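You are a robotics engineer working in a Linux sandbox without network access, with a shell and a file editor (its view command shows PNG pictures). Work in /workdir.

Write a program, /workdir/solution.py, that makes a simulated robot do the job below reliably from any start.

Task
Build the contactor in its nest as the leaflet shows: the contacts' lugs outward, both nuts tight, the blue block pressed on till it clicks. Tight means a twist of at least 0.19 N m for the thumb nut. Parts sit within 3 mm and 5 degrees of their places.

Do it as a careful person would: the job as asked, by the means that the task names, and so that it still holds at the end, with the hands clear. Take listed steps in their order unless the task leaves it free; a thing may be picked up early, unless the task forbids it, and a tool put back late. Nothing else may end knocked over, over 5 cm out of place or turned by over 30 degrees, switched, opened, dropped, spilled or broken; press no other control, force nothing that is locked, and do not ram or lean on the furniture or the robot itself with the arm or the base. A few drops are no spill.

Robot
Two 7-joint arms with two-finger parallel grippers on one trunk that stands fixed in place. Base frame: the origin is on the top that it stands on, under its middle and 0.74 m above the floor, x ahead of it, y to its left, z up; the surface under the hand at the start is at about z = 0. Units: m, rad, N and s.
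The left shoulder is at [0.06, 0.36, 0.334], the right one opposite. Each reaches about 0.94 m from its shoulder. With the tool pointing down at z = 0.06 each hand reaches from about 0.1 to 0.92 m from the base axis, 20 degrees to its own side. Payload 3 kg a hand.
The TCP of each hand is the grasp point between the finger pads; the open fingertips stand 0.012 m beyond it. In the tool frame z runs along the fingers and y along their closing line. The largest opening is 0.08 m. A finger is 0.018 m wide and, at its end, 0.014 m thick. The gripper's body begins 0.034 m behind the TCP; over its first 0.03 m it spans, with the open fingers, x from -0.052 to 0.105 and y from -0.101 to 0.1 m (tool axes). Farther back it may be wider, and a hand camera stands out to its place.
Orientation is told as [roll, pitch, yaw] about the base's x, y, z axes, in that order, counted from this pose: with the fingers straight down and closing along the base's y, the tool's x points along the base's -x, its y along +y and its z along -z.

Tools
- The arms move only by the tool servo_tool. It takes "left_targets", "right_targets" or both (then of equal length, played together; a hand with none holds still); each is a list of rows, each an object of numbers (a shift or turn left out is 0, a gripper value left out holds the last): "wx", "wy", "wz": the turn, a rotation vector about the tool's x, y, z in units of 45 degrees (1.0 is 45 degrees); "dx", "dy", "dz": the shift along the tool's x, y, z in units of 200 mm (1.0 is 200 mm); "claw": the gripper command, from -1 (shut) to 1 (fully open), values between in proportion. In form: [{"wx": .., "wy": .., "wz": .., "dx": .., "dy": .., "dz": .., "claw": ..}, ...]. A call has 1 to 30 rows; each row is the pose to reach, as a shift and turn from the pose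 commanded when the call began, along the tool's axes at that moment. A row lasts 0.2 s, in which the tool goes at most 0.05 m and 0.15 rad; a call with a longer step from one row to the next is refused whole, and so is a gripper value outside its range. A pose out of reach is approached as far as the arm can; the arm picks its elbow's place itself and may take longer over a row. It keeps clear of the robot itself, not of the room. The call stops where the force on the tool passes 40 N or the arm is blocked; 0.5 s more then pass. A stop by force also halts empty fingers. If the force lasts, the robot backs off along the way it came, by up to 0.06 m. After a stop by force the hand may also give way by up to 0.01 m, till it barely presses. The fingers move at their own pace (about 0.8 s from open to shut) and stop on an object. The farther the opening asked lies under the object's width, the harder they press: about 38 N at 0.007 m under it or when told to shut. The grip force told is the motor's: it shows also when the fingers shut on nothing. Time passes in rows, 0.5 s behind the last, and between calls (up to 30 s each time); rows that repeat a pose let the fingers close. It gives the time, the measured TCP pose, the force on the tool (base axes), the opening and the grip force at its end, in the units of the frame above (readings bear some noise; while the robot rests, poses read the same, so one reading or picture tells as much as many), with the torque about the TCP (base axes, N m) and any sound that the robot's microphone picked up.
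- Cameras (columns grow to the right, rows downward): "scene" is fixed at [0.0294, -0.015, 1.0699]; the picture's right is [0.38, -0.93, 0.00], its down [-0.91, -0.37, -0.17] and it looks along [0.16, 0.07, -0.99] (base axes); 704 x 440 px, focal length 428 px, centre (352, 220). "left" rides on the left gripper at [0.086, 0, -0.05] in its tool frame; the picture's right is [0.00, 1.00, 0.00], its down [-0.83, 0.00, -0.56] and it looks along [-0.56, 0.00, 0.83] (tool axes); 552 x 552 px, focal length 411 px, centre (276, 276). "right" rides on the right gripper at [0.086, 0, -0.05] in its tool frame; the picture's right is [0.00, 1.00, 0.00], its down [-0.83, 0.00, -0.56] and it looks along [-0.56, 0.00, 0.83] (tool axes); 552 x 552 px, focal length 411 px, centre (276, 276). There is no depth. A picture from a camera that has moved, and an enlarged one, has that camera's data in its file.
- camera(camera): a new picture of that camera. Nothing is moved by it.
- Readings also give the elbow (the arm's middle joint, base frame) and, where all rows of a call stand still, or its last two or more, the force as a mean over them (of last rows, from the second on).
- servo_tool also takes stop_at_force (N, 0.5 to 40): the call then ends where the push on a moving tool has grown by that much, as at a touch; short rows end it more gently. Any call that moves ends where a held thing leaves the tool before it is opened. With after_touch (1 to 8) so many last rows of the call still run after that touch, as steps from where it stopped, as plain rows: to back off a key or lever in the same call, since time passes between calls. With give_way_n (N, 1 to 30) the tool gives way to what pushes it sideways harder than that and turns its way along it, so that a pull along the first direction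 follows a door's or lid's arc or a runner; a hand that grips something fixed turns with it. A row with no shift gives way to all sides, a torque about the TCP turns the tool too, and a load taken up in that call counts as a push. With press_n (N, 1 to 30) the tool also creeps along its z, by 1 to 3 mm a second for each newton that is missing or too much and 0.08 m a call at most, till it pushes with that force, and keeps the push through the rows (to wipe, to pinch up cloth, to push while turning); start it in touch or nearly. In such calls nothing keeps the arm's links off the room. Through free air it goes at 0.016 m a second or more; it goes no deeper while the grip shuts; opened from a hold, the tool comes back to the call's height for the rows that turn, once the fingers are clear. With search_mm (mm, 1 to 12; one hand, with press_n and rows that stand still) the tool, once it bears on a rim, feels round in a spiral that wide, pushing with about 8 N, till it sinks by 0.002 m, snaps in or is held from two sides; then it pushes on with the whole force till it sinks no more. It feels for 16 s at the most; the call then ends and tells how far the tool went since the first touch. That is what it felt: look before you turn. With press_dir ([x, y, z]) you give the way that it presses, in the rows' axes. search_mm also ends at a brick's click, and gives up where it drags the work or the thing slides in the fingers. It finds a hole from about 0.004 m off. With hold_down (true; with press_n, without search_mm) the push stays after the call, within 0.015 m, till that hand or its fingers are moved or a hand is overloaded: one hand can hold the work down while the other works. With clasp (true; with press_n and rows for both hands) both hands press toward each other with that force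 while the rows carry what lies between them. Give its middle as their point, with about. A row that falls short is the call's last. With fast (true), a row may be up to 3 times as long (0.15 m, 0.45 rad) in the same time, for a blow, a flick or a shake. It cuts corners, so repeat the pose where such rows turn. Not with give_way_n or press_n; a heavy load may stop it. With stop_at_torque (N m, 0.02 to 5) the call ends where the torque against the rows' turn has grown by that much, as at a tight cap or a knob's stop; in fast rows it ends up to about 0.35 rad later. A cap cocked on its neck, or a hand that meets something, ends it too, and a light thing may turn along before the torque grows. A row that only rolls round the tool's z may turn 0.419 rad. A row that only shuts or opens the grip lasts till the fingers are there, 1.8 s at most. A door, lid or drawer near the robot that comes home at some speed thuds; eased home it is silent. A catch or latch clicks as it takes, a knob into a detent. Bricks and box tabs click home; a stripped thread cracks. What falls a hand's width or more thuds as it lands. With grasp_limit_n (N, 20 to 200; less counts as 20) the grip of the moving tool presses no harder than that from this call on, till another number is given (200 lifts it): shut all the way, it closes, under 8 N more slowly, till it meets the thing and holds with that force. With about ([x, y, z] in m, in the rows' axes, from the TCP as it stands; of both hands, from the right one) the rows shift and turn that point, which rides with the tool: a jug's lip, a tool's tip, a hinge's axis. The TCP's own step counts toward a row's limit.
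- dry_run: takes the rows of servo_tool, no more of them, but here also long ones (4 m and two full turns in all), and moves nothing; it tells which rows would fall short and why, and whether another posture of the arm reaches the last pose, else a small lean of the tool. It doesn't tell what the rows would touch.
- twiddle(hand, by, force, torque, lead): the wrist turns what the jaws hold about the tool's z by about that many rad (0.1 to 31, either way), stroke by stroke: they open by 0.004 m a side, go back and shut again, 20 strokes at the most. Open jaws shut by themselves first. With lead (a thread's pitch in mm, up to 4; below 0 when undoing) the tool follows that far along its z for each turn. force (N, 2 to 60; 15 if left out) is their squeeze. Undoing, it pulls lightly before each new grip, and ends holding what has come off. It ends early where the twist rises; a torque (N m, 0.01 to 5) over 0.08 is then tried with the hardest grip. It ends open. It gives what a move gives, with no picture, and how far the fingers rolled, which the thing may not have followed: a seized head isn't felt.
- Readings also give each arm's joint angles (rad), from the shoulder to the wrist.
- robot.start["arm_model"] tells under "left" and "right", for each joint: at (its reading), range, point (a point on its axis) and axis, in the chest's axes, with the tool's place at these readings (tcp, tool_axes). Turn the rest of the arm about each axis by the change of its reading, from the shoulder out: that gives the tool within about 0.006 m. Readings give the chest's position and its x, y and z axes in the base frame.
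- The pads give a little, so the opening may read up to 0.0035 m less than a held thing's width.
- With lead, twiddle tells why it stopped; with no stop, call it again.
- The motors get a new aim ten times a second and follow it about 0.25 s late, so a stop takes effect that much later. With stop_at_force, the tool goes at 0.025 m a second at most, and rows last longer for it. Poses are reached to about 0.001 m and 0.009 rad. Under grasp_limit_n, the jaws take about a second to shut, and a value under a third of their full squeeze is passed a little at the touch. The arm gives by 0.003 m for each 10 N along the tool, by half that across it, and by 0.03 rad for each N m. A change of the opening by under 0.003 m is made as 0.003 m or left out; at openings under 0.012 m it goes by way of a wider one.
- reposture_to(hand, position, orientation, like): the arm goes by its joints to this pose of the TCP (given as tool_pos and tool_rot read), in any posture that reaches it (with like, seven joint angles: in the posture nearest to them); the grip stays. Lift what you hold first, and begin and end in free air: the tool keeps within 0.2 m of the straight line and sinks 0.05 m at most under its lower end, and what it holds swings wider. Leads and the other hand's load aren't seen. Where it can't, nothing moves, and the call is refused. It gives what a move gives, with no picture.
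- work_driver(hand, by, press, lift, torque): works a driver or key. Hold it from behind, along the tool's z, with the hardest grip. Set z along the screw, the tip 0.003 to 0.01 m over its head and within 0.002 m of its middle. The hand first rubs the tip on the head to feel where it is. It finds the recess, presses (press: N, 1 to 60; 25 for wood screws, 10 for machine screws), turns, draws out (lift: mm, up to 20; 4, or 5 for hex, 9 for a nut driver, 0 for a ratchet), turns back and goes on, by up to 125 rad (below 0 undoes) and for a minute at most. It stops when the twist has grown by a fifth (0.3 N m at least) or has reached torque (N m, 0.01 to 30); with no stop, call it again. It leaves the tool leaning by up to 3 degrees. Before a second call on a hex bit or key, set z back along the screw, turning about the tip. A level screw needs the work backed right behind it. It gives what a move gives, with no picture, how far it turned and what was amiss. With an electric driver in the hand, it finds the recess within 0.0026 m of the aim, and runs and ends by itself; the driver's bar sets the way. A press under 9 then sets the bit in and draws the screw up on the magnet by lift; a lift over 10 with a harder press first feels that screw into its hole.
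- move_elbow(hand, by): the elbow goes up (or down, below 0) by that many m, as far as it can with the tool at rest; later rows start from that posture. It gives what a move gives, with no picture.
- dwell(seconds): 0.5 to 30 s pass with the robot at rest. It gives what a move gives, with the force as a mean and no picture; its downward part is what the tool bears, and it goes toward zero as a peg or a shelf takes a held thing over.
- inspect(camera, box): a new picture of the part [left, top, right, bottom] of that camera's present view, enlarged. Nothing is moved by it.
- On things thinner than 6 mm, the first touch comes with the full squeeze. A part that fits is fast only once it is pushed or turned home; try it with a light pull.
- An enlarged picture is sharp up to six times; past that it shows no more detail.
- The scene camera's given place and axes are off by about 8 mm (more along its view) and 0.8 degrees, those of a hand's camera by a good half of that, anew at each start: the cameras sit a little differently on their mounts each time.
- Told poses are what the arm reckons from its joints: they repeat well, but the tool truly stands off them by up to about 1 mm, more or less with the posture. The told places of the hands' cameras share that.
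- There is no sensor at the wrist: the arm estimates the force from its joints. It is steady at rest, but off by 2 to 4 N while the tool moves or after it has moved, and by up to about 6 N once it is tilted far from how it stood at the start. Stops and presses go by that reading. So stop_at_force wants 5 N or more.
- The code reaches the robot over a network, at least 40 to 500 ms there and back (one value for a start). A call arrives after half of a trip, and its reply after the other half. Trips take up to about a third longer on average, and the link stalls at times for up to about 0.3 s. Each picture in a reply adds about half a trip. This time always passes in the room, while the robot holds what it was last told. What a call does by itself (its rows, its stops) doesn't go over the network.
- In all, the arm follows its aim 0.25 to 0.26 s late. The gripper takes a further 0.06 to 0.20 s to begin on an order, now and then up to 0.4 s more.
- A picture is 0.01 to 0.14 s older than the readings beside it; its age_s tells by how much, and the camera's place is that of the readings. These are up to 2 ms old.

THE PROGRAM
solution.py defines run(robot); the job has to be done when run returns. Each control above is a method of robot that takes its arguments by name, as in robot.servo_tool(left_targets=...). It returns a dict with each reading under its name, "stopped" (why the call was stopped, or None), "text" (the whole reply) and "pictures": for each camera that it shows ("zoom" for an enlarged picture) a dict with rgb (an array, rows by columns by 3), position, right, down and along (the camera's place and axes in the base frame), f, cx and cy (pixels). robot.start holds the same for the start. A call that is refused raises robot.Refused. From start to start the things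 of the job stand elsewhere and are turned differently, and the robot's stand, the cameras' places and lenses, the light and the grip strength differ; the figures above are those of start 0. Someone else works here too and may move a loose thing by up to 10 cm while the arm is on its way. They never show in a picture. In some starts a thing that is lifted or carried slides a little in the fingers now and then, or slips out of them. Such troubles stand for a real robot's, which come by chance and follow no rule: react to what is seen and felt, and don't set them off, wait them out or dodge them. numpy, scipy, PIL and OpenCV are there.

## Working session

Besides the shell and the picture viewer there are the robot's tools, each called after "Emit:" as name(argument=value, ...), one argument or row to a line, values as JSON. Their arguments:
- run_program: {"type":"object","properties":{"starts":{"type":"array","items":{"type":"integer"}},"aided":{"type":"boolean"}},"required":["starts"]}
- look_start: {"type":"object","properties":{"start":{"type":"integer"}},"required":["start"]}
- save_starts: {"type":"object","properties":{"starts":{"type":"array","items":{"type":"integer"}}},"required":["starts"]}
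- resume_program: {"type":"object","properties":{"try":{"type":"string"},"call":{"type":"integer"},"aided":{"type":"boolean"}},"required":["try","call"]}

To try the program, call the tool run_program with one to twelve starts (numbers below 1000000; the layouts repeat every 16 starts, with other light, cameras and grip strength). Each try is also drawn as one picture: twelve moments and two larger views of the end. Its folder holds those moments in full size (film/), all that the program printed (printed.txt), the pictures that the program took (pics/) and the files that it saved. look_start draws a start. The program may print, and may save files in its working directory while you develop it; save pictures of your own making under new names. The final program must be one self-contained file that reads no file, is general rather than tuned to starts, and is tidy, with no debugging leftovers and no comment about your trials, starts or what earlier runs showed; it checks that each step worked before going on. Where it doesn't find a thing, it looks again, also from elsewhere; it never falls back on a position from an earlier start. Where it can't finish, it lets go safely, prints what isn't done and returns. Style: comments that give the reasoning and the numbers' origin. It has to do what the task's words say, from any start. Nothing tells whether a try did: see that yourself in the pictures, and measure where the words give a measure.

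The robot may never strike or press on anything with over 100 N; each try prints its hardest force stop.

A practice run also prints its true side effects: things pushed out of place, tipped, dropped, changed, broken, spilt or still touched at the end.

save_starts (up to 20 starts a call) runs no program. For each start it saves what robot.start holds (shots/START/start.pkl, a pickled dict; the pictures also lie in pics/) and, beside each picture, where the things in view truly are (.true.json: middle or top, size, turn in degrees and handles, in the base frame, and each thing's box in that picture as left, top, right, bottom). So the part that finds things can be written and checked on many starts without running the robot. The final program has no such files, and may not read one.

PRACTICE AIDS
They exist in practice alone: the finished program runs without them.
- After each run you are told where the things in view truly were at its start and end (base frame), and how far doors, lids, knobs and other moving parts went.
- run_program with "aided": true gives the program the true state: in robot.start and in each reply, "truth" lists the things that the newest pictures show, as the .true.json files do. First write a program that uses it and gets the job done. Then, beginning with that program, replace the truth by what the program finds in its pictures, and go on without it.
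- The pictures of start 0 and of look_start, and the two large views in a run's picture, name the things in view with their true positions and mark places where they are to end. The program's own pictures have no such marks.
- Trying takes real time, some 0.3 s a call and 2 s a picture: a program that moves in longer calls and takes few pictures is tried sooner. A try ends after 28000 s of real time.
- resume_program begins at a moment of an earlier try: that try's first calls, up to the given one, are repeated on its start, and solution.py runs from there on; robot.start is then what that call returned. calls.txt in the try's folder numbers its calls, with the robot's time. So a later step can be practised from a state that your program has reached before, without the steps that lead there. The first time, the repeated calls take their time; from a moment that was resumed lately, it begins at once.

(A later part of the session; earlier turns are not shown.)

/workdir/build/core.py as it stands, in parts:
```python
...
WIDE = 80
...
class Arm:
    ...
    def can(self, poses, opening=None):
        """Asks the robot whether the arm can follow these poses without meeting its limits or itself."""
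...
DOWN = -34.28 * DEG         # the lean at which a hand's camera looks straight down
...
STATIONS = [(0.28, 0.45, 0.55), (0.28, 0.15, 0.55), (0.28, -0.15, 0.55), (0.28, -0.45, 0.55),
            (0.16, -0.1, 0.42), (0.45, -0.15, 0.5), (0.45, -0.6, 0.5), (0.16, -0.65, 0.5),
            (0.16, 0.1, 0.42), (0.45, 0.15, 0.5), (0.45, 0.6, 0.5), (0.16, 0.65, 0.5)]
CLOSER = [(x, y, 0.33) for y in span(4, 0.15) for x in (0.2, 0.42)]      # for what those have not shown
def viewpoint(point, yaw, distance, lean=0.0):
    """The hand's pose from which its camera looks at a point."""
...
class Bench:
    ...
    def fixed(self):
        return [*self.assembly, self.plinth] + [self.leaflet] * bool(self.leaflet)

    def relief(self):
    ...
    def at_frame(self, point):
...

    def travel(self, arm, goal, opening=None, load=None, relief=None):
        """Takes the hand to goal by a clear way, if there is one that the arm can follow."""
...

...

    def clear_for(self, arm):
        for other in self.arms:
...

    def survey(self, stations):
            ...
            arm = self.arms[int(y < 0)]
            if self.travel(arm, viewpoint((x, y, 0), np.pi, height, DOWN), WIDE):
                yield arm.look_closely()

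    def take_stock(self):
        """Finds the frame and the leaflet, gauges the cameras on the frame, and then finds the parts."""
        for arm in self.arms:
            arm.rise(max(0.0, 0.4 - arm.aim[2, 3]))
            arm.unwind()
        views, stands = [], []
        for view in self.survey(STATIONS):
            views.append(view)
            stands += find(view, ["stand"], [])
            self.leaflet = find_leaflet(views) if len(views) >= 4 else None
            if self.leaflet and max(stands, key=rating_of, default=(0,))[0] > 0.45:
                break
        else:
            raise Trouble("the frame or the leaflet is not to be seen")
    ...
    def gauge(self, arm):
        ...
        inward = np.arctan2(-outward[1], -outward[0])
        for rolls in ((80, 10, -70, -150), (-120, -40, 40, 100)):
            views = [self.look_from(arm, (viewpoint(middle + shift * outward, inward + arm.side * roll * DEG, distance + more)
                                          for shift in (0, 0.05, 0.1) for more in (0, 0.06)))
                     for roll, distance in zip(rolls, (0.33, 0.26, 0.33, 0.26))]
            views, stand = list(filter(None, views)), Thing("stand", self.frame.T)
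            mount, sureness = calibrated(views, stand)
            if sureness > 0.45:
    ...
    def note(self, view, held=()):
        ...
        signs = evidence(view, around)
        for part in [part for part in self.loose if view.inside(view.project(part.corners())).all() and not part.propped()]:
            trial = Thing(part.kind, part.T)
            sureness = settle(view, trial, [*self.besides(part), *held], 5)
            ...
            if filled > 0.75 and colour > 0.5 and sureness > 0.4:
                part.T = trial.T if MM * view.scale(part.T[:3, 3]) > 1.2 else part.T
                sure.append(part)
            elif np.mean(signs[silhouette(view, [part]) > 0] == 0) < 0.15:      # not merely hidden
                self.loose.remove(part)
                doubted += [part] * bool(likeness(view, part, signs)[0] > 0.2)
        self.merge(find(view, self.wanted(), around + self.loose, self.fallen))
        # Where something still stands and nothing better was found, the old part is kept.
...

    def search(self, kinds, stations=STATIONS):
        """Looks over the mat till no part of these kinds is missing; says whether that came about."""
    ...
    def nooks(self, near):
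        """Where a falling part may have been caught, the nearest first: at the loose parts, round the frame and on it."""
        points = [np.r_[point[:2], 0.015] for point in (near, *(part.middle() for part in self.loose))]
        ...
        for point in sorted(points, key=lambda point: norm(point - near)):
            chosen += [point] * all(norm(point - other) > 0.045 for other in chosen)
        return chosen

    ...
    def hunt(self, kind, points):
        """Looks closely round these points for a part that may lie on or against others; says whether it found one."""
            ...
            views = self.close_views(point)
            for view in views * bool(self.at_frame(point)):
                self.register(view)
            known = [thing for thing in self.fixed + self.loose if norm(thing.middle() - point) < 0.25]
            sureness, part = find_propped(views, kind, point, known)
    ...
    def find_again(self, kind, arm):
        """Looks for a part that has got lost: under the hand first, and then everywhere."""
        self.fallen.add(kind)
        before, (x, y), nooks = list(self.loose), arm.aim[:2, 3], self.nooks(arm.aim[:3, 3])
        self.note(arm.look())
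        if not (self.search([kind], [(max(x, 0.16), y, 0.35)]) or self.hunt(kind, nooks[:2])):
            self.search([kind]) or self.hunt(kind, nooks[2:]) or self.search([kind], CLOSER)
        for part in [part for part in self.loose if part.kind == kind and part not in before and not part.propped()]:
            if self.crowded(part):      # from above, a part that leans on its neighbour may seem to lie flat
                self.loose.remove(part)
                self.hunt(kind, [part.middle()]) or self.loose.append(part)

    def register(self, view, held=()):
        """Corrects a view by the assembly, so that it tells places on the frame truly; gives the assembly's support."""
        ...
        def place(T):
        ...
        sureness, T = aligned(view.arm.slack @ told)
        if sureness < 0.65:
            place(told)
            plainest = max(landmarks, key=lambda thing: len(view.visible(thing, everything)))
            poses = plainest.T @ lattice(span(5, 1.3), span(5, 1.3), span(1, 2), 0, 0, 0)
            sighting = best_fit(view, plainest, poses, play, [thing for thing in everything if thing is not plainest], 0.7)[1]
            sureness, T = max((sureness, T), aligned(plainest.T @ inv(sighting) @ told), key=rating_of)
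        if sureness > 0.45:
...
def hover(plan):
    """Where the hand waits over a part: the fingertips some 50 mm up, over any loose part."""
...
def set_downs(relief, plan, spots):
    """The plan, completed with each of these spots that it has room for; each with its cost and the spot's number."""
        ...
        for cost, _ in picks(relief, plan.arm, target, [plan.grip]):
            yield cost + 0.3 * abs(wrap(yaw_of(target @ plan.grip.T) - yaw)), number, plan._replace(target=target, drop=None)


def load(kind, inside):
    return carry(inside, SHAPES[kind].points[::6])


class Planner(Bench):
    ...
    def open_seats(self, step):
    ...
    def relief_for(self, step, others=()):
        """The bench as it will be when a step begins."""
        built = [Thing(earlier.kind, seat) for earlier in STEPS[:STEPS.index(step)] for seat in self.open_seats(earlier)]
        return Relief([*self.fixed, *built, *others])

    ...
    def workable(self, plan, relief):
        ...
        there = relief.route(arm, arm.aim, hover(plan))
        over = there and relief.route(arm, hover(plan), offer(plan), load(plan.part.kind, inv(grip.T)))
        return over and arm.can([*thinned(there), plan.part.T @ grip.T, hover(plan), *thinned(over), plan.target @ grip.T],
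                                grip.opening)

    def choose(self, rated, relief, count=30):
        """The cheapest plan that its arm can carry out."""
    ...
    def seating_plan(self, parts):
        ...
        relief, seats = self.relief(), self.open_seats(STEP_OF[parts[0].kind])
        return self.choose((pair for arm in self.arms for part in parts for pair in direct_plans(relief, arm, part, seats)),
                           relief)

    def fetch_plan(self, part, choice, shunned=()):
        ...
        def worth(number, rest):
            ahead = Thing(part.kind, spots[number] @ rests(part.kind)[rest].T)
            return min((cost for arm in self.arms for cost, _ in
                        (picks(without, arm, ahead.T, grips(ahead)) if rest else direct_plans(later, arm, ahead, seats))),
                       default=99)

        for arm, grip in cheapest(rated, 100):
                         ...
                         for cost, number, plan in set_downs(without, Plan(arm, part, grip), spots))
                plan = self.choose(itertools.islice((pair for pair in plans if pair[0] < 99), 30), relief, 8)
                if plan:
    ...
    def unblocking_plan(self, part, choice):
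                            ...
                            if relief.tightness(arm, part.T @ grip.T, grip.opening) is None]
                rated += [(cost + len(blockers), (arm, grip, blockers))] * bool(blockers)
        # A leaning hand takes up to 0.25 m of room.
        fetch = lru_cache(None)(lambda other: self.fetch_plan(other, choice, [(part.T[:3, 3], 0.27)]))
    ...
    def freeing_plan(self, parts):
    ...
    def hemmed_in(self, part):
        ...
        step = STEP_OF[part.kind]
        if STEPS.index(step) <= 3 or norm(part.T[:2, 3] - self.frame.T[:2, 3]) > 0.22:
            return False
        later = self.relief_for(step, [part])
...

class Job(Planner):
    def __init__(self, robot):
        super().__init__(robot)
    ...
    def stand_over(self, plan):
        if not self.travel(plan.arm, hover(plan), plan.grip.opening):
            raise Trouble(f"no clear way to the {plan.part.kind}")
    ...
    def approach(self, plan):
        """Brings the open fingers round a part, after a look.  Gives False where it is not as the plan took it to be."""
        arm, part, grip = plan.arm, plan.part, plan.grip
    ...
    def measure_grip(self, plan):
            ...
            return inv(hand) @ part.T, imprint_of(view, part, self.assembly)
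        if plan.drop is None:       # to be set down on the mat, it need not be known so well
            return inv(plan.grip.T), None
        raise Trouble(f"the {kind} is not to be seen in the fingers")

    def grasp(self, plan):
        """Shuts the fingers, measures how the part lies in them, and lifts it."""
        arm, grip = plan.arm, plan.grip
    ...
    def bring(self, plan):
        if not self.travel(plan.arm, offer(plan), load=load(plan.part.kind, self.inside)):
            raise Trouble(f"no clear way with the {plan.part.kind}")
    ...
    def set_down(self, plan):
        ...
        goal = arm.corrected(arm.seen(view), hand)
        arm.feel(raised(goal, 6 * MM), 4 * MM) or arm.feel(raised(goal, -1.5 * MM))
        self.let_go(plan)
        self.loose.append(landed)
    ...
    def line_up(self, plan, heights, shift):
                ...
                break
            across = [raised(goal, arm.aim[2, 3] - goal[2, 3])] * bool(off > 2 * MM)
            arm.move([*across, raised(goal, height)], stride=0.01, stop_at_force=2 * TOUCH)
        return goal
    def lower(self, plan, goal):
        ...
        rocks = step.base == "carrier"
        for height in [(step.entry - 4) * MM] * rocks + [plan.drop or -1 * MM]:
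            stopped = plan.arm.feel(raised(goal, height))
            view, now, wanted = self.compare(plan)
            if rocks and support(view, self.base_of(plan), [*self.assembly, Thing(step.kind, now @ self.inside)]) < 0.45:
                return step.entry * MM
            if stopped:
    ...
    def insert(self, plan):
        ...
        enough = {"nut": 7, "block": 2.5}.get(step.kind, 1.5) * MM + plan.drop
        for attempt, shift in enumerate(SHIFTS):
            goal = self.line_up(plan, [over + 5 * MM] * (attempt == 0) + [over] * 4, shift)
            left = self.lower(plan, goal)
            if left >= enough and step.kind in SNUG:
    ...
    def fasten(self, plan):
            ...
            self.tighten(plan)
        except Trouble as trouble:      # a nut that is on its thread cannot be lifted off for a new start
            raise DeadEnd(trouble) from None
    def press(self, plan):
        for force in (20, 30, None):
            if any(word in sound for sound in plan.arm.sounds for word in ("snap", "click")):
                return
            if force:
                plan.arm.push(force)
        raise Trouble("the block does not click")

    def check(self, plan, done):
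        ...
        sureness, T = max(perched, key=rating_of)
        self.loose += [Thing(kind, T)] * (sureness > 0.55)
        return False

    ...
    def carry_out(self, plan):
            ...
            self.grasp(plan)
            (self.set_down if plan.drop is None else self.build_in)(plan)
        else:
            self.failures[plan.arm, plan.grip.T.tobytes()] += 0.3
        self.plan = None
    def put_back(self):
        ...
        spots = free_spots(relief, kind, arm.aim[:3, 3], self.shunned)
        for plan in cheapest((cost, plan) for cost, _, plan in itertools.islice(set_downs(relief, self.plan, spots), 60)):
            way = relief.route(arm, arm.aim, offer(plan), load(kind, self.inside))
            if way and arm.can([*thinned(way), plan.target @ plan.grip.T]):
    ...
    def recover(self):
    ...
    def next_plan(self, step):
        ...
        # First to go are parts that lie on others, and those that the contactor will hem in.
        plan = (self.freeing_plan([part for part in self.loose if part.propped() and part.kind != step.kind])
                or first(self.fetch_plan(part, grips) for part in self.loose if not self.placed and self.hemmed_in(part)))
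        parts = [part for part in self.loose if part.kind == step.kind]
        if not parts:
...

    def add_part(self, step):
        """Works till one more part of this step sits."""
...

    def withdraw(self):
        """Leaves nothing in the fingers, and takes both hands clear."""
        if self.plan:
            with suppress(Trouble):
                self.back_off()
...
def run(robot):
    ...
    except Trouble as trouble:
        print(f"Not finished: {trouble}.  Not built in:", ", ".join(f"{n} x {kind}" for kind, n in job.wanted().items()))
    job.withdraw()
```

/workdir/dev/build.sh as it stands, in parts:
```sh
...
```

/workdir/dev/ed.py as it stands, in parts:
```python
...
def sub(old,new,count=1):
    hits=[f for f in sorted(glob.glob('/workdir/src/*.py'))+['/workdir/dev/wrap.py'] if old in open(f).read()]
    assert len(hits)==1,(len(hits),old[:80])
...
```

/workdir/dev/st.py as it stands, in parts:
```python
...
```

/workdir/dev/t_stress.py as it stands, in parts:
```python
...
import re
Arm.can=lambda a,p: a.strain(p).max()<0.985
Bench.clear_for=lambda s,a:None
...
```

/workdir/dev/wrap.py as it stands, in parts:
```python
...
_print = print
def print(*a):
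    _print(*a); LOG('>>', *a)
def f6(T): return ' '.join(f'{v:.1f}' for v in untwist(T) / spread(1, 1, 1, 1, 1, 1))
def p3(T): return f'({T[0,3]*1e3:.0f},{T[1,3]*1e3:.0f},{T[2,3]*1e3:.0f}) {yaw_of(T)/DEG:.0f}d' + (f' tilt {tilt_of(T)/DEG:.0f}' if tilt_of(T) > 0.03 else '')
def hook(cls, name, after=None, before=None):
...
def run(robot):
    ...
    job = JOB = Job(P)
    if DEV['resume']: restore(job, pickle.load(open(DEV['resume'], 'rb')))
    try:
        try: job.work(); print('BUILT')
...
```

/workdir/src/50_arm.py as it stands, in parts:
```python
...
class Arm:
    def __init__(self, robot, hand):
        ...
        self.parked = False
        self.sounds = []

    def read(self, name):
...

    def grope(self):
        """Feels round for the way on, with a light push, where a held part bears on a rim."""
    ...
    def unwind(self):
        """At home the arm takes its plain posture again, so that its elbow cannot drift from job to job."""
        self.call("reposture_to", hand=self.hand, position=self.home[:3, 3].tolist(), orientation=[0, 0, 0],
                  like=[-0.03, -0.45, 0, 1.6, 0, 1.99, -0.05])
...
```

```bash
cd /workdir && python3 - <<'E'
import sys; sys.path.insert(0,'/workdir/dev')
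from ed import *
# ---- bench
sub('''        return [*self.assembly, self.plinth] + [self.leaflet] * bool(self.leaflet)
''','''        return [*self.assembly, self.plinth] + ([self.leaflet] if self.leaflet else [])
''')
block('''    def travel(self, arm, goal, opening=None, load=None, relief=None):''','''    def clear_for(self, arm):''','''    def go(self, arm, goal, opening=None, load=None, relief=None):
        """Takes the hand to goal by a clear way, if there is one that the arm can follow; says whether it got there."""
        way = (relief or self.relief()).route(arm, arm.aim, goal, load)
        if way is None or not arm.can(thinned(way), opening):
            return False
        try:
            arm.move(way, opening)
        except OutOfReach:
            return False
        arm.aim = arm.told()        # the robot rounds each aim, and that would add up
        return True

    def travel(self, arm, goal, **options):
        """Goes there once the other arm is out of the way."""
        self.clear_for(arm)
        return self.go(arm, goal, **options)

    def look_from(self, arm, poses):
        """A view from the first of these poses that the hand has reach and ample room for, or None."""
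        relief = self.relief()
        for T in poses:
            roomy = arm.strain([T])[0] < 1 and relief.tightness(arm, T, WIDE) == 0
            if roomy and self.travel(arm, T, opening=WIDE, relief=relief):
                return arm.look()
        return None

    def park(self, arm):
        if not arm.parked:
            self.go(arm, arm.home)
            arm.unwind()

''')
sub('''        """At home the arm takes its plain posture again, so that its elbow cannot drift from job to job."""
''','''        """Takes the arm home by its joints, to its plain posture, so that its elbow cannot drift from job to job."""
        # On such a way the hand may sink 0.05 m, and the leaflet is 0.27 m high.
        if self.aim[2, 3] < 0.39:
            self.rise(0.4 - self.aim[2, 3])
''')
sub('''viewpoint((x, y, 0), np.pi, height, DOWN), WIDE):''','''viewpoint((x, y, 0), np.pi, height, DOWN), opening=WIDE):''')
sub('''        for arm in self.arms:
            arm.rise(max(0.0, 0.4 - arm.aim[2, 3]))
            arm.unwind()
        views, stands = [], []
''','''        for arm in self.arms:
            arm.unwind()
        views, stands = [], []
''')
sub('''            self.leaflet = find_leaflet(views) if len(views) >= 4 else None
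            if self.leaflet and max(stands, key=rating_of, default=(0,))[0] > 0.45:
                break
''','''            if len(views) >= 4:
                self.leaflet = find_leaflet(views) or self.leaflet
                if self.leaflet and any(rating > 0.45 for rating, _ in stands):
                    break
''')
sub('''        for rolls in ((80, 10, -70, -150), (-120, -40, 40, 100)):
            views = [self.look_from(arm, (viewpoint(middle + shift * outward, inward + arm.side * roll * DEG, distance + more)
                                          for shift in (0, 0.05, 0.1) for more in (0, 0.06)))
                     for roll, distance in zip(rolls, (0.33, 0.26, 0.33, 0.26))]
            views, stand = list(filter(None, views)), Thing("stand", self.frame.T)
''','''
        def look(roll, distance):
            yaw = inward + arm.side * roll * DEG
            return self.look_from(arm, (viewpoint(middle + shift * outward, yaw, distance + more)
                                        for shift in (0, 0.05, 0.1) for more in (0, 0.06)))

        for rolls in ((80, 10, -70, -150), (-120, -40, 40, 100)):
            views = list(filter(None, map(look, rolls, (0.33, 0.26, 0.33, 0.26))))
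            stand = Thing("stand", self.frame.T)
''')
sub('''        for part in [part for part in self.loose if view.inside(view.project(part.corners())).all() and not part.propped()]:
            trial''','''        for part in list(self.loose):
            if part.propped() or not view.inside(view.project(part.corners())).all():
                continue
            trial''')
sub('''                part.T = trial.T if MM * view.scale(part.T[:3, 3]) > 1.2 else part.T
                sure.append(part)
''','''                sure.append(part)
                if MM * view.scale(part.T[:3, 3]) > 1.2:        # a coarser picture would not better its pose
                    part.T = trial.T
''')
sub('''                doubted += [part] * bool(likeness(view, part, signs)[0] > 0.2)
''','''                if likeness(view, part, signs)[0] > 0.2:
                    doubted.append(part)
''')
sub('''        """Where a falling part may have been caught, the nearest first: at the loose parts, round the frame and on it."""''',
'''        """Where a falling part may have been caught, nearest first: at the loose parts, round the frame and on it."""''')
sub('''            chosen += [point] * all(norm(point - other) > 0.045 for other in chosen)
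''','''            if all(norm(point - other) > 0.045 for other in chosen):
                chosen.append(point)
''')
sub('''            for view in views * bool(self.at_frame(point)):
                self.register(view)
''','''            if self.at_frame(point):
                for view in views:
                    self.register(view)
''')
sub('''        """Looks for a part that has got lost: under the hand first, and then everywhere."""
''','''        """Looks for a part that has got lost: under the hand first, then all over the mat and in every nook."""
''')
sub('''        if not (self.search([kind], [(max(x, 0.16), y, 0.35)]) or self.hunt(kind, nooks[:2])):
            self.search([kind]) or self.hunt(kind, nooks[2:]) or self.search([kind], CLOSER)
''','''        for stations, points in (([(max(x, 0.16), y, 0.35)], nooks[:2]), (STATIONS, nooks[2:]), (CLOSER, [])):
            if self.search([kind], stations) or self.hunt(kind, points):
                break
''')
sub('''                self.hunt(kind, [part.middle()]) or self.loose.append(part)
''','''                if not self.hunt(kind, [part.middle()]):
                    self.loose.append(part)
''')
sub('''    def search(self, kinds, stations=STATIONS):''','''    def search(self, kinds, stations):''')
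sub('''            sighting = best_fit(view, plainest, poses, play, [thing for thing in everything if thing is not plainest], 0.7)[1]
''','''            others = [thing for thing in everything if thing is not plainest]
            sighting = best_fit(view, plainest, poses, play, others, 0.7)[1]
''')
sub('''        if sureness < 0.65:
            place(told)
''','''        if sureness < 0.65:     # it may have latched on to the wrong edges: a wider search, on the plainest landmark
            place(told)
''')
# ---- job
sub('''            yield cost + 0.3 * abs(wrap(yaw_of(target @ plan.grip.T) - yaw)), number, plan._replace(target=target, drop=None)
''','''            spin = abs(wrap(yaw_of(target @ plan.grip.T) - yaw))
            yield cost + 0.3 * spin, number, plan._replace(target=target, drop=None)
''')
sub('''def load(kind, inside):
''','''def load(kind, inside):
    """Points of a held part, in the hand's frame."""
''')
sub('load(kind, inside)','cargo(kind, inside)'); sub('load(plan.part.kind, inv(grip.T))','cargo(plan.part.kind, inv(grip.T))')
sub('load=load(plan.part.kind, self.inside)','load=cargo(plan.part.kind, self.inside)'); sub('load(kind, self.inside)','cargo(kind, self.inside)')
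sub('''        built = [Thing(earlier.kind, seat) for earlier in STEPS[:STEPS.index(step)] for seat in self.open_seats(earlier)]
''','''        earlier = STEPS[:STEPS.index(step)]
        built = [Thing(before.kind, seat) for before in earlier for seat in self.open_seats(before)]
''')
sub('''        return over and arm.can([*thinned(there), plan.part.T @ grip.T, hover(plan), *thinned(over), plan.target @ grip.T],
                                grip.opening)
''','''        if not over:
            return False
        poses = [*thinned(there), plan.part.T @ grip.T, hover(plan), *thinned(over), plan.target @ grip.T]
        return arm.can(poses, grip.opening)
''')
sub('''        return self.choose((pair for arm in self.arms for part in parts for pair in direct_plans(relief, arm, part, seats)),
                           relief)
''','''        rated = (pair for arm in self.arms for part in parts for pair in direct_plans(relief, arm, part, seats))
        return self.choose(rated, relief)
''')
sub('''            ahead = Thing(part.kind, spots[number] @ rests(part.kind)[rest].T)
            return min((cost for arm in self.arms for cost, _ in
                        (picks(without, arm, ahead.T, grips(ahead)) if rest else direct_plans(later, arm, ahead, seats))),
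                       default=99)
''','''            """What the next move would cost from a spot: to the seat or, if it is still not upright, another turn."""
            ahead = Thing(part.kind, spots[number] @ rests(part.kind)[rest].T)
            moves = (picks(without, arm, ahead.T, grips(ahead)) if rest else direct_plans(later, arm, ahead, seats)
                     for arm in self.arms)
            return min((cost for cost, _ in itertools.chain(*moves)), default=np.inf)
''')
sub('pair[0] < 99','pair[0] < np.inf')
sub('''                rated += [(cost + len(blockers), (arm, grip, blockers))] * bool(blockers)
''','''                if blockers:
                    rated.append((cost + len(blockers), (arm, grip, blockers)))
''')
sub('''        if STEPS.index(step) <= 3 or norm(part.T[:2, 3] - self.frame.T[:2, 3]) > 0.22:
''','''        # Up to the rails nothing stands out over the frame; farther off than this no hand comes near it.
        if STEPS.index(step) <= 3 or norm(part.T[:2, 3] - self.frame.T[:2, 3]) > 0.22:
''')
sub('''hover(plan), plan.grip.opening):''','''hover(plan), opening=plan.grip.opening):''')
sub('''        """Brings the open fingers round a part, after a look.  Gives False where it is not as the plan took it to be."""''',
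'''        """Brings the open fingers round a part, after a look.  Gives False where it no longer lies as planned."""''')
sub('''        arm.feel(raised(goal, 6 * MM), 4 * MM) or arm.feel(raised(goal, -1.5 * MM))
''','''        if not arm.feel(raised(goal, 6 * MM), 4 * MM):
            arm.feel(raised(goal, -1.5 * MM))
''')
sub('''            across = [raised(goal, arm.aim[2, 3] - goal[2, 3])] * bool(off > 2 * MM)
''','''            across = [raised(goal, arm.aim[2, 3] - goal[2, 3])] if off > 2 * MM else []
''')
sub('''        for height in [(step.entry - 4) * MM] * rocks + [plan.drop or -1 * MM]:
            stopped = plan.arm.feel(raised(goal, height))
            view, now, wanted = self.compare(plan)
            if rocks and support(view, self.base_of(plan), [*self.assembly, Thing(step.kind, now @ self.inside)]) < 0.45:
''','''        lowest = plan.drop or -1 * MM
        for height in ((step.entry - 4) * MM, lowest) if rocks else (lowest,):
            stopped = plan.arm.feel(raised(goal, height))
            view, now, wanted = self.compare(plan)
            around = [*self.assembly, Thing(step.kind, now @ self.inside)]
            if rocks and support(view, self.base_of(plan), around) < 0.45:
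''')
sub('''            goal = self.line_up(plan, [over + 5 * MM] * (attempt == 0) + [over] * 4, shift)
''','''            goal = self.line_up(plan, ([] if attempt else [over + 5 * MM]) + [over] * 4, shift)
''')
sub('''        self.loose += [Thing(kind, T)] * (sureness > 0.55)
''','''        if sureness > 0.55:
            self.loose.append(Thing(kind, T))
''')
sub('''            (self.set_down if plan.drop is None else self.build_in)(plan)
        else:
''','''            if plan.drop is None:
                self.set_down(plan)
            else:
                self.build_in(plan)
        else:
''')
sub('''        for plan in cheapest((cost, plan) for cost, _, plan in itertools.islice(set_downs(relief, self.plan, spots), 60)):
''','''        rated = ((cost, plan) for cost, _, plan in set_downs(relief, self.plan, spots))
        for plan in cheapest(itertools.islice(rated, 60)):
''')
sub('''        plan = (self.freeing_plan([part for part in self.loose if part.propped() and part.kind != step.kind])
                or first(self.fetch_plan(part, grips) for part in self.loose if not self.placed and self.hemmed_in(part)))
''','''        plan = self.freeing_plan([part for part in self.loose if part.propped() and part.kind != step.kind])
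        if not plan and not self.placed:
            plan = first(self.fetch_plan(part, grips) for part in self.loose if self.hemmed_in(part))
''')
block('''    def add_part(self, step):''','''    def withdraw(self):''','''    def advance(self, step):
        if self.plan:       # the last one was broken off
            self.recover()
        else:
            self.carry_out(self.next_plan(step))

    def add_part(self, step):
        """Works till one more part of this step sits."""
        count, setbacks = len(self.placed), 0
        for _ in range(40):
            setbacks += not attempt(self.advance, step)
            if len(self.placed) > count:
                return
            if setbacks > 7:
                break
        raise Trouble(f"no further {step.kind} could be built in")

    def work(self):
        if not any(attempt(self.take_stock) for _ in range(3)):
            raise Trouble("the bench could not be surveyed")
        for step in STEPS:
            while self.open_seats(step):
                self.add_part(step)

''')
sub('''class Job(Planner):
''','''def attempt(action, *arguments):
    """Says whether an action went through.  A setback is reported; a dead end is passed on."""
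    try:
        action(*arguments)
    except DeadEnd:
        raise
    except SETBACKS as trouble:
        print("Setback:", trouble)
        return False
    return True


class Job(Planner):
    """Carries the plans out, checks each one, and recovers from setbacks."""

''')
sub('''        for attempt, shift in enumerate(SHIFTS):''','''        for number, shift in enumerate(SHIFTS):''')
sub('([] if attempt else','([] if number else')
sub('''        except Trouble as trouble:      # a nut''','''        except SETBACKS as trouble:     # a nut''')
sub('suppress(Trouble)','suppress(*SETBACKS)',0)
sub('''        print(f"Not finished: {trouble}.  Not built in:", ", ".join(f"{n} x {kind}" for kind, n in job.wanted().items()))
''','''        left = ", ".join(f"{count} x {kind}" for kind, count in job.wanted().items())
        print(f"Not finished: {trouble}.  Not built in: {left}.")
''')
sub('''        for force in (20, 30, None):
            if any(word in sound for sound in plan.arm.sounds for word in ("snap", "click")):
                return
            if force:
                plan.arm.push(force)
        raise Trouble("the block does not click")
''','''        """Presses the block on till it is heard to click; a push fit takes 30 N at the most."""
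        for force in (20, 30):
            if not plan.arm.clicked():
                plan.arm.push(force)
        if not plan.arm.clicked():
            raise Trouble("the block does not click")
''')
sub('''    def grope(self):''','''    def clicked(self):
        return any(word in sound for sound in self.sounds for word in ("snap", "click"))

    def grope(self):''')
sub('''        self.sounds = []
''','''        self.sounds = []                # what the microphone has picked up since it was last cleared
''')
E
dev/build.sh; awk 'length>120{print FILENAME":"FNR":"length": "$0}' src/*.py | cut -c5-
```

```text
2403 solution.py
```

```bash
cd /workdir && python3 - <<'E'
import sys; sys.path.insert(0,'/workdir/dev')
from ed import *
sub('''        # Up to the rails nothing stands out over the frame; farther off than this no hand comes near it.
''','''        # Till the rails are on, it hardly outgrows the frame; and a hand takes no more room than 0.22 m.
''')
sub('''    if DEV['resume']: restore(job, pickle.load(open(DEV['resume'], 'rb')))
''','''    if DEV['resume']: restore(job, pickle.load(open(DEV['resume'], 'rb'))); job.take_stock = lambda: None
''')
sub('''def print(*a):
    _print(*a); LOG('>>', *a)
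''','''def print(*a):
    _print(*a); LOG('>>', *a)
    if sys.exc_info()[0] and not issubclass(sys.exc_info()[0], Trouble): _print('UNEXPECTED'); LOG(traceback.format_exc())
''')
E
sed -i 's/^Arm.can=lambda a,p: a.strain(p).max()<0.985/Arm.can=lambda a,p,o=None: a.strain(p).max()<0.985/' dev/t_stress.py
dev/build.sh; cat dev/h.py | head -30; (timeout 560 python3 dev/t_stress.py 5 420 > /tmp/s1.txt 2>&1 &) ; timeout 560 python3 dev/t_stress.py 6 420; sleep 20; cat /tmp/s1.txt
```

```text
2403 solution.py
# dev helper: loads the current sources
import glob,sys,pickle,json,time,os
sys.path.insert(0,'/workdir/dev')
for _f in sorted(glob.glob('/workdir/src/*.py')): exec(compile(open(_f).read(),_f,'exec'))
from sheet import sheet,gam
from PIL import Image
np.set_printoptions(precision=3,suppress=True,linewidth=200)
def loadpic(path):
    p=json.load(open(path[:-4]+'.json')); p['rgb']=np.array(Image.open(path).convert('RGB')); return p
def draw(view,things,others=(),im=None,k=1,col=(255,0,255)):
    if im is None: im=cv2.resize(gam(view.rgb,0.7),None,fx=k,fy=k,interpolation=cv2.INTER_CUBIC)
    for t in things:
        keep=view.visible(t,[*things,*others])
        if len(keep):
            px=view.measure(t,keep,1)[1]
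            for p in ((px+0.5)*k-0.5).round().astype(int):
                if 0<=p[0]<im.shape[1] and 0<=p[1]<im.shape[0]: im[p[1],p[0]]=col
    return im
def pp(T): 
    return f"({T[0,3]*1e3:.1f},{T[1,3]*1e3:.1f},{T[2,3]*1e3:.1f}) yaw {yaw_of(T)/DEG:.1f} tilt {tilt_of(T)/DEG:.1f}"
def recview(run,r):
    fs=sorted(glob.glob(f'{run}/pics/*.png'),key=lambda f:int(os.path.basename(f).split('_')[0]))
    v=View(loadpic(fs[r['pic']-(0 if glob.glob(f'{run}/pics/000_scene.png') else 2)])); v.T=r['T']
    v.fingers=[Thing('fingers',r['fingers'],None,finger_shape(round(r['opening'])))]; return v
def f6(T): return ' '.join(f'{v:.1f}' for v in untwist(T) / spread(1, 1, 1, 1, 1, 1))
032_start37 405 contact 2 (435.8,-127.9,10.0) yaw 4.5 tilt 153.0 foot 444 leaf 26 frame 200 6 1s
032_start20 137 rail 1 (50.9,166.6,12.9) yaw -154.3 tilt 90.0 foot 182 leaf 463 frame 258 3 1s
478 cases 2 no plan 143 rough
030_start24 109 contact 2 (469.6,122.9,10.0) yaw -177.8 tilt 153.0 foot 476 leaf 34 frame 183 0 1s
030_start21 190 spring 0 (154.3,-251.6,0.0) yaw -58.2 tilt 0.0 foot 144 leaf 307 frame 108 1 1s
032_start37 201 spring 0 (105.4,-273.5,0.0) yaw 3.1 tilt 0.0 foot 98 leaf 357 frame 161 1 0s
032_start34 62 contact 2 (375.8,-15.9,10.0) yaw -4.1 tilt 153.0 foot 376 leaf 138 frame 99 0 1s
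032_start22 81 coil 1 (-22.9,208.6,21.0) yaw 130.0 tilt 90.0 foot 160 leaf 535 frame 386 0 14s
414 cases 5 no plan 125 rough
```

```bash
cd /workdir && dev/build.sh dev/wrap.py dev/opt.py && df -h /workdir | tail -1 && du -sh runs
```

```text
2518 solution.py
/dev/vda        252G  8.7G   73G  11% /
7.2G	runs
```

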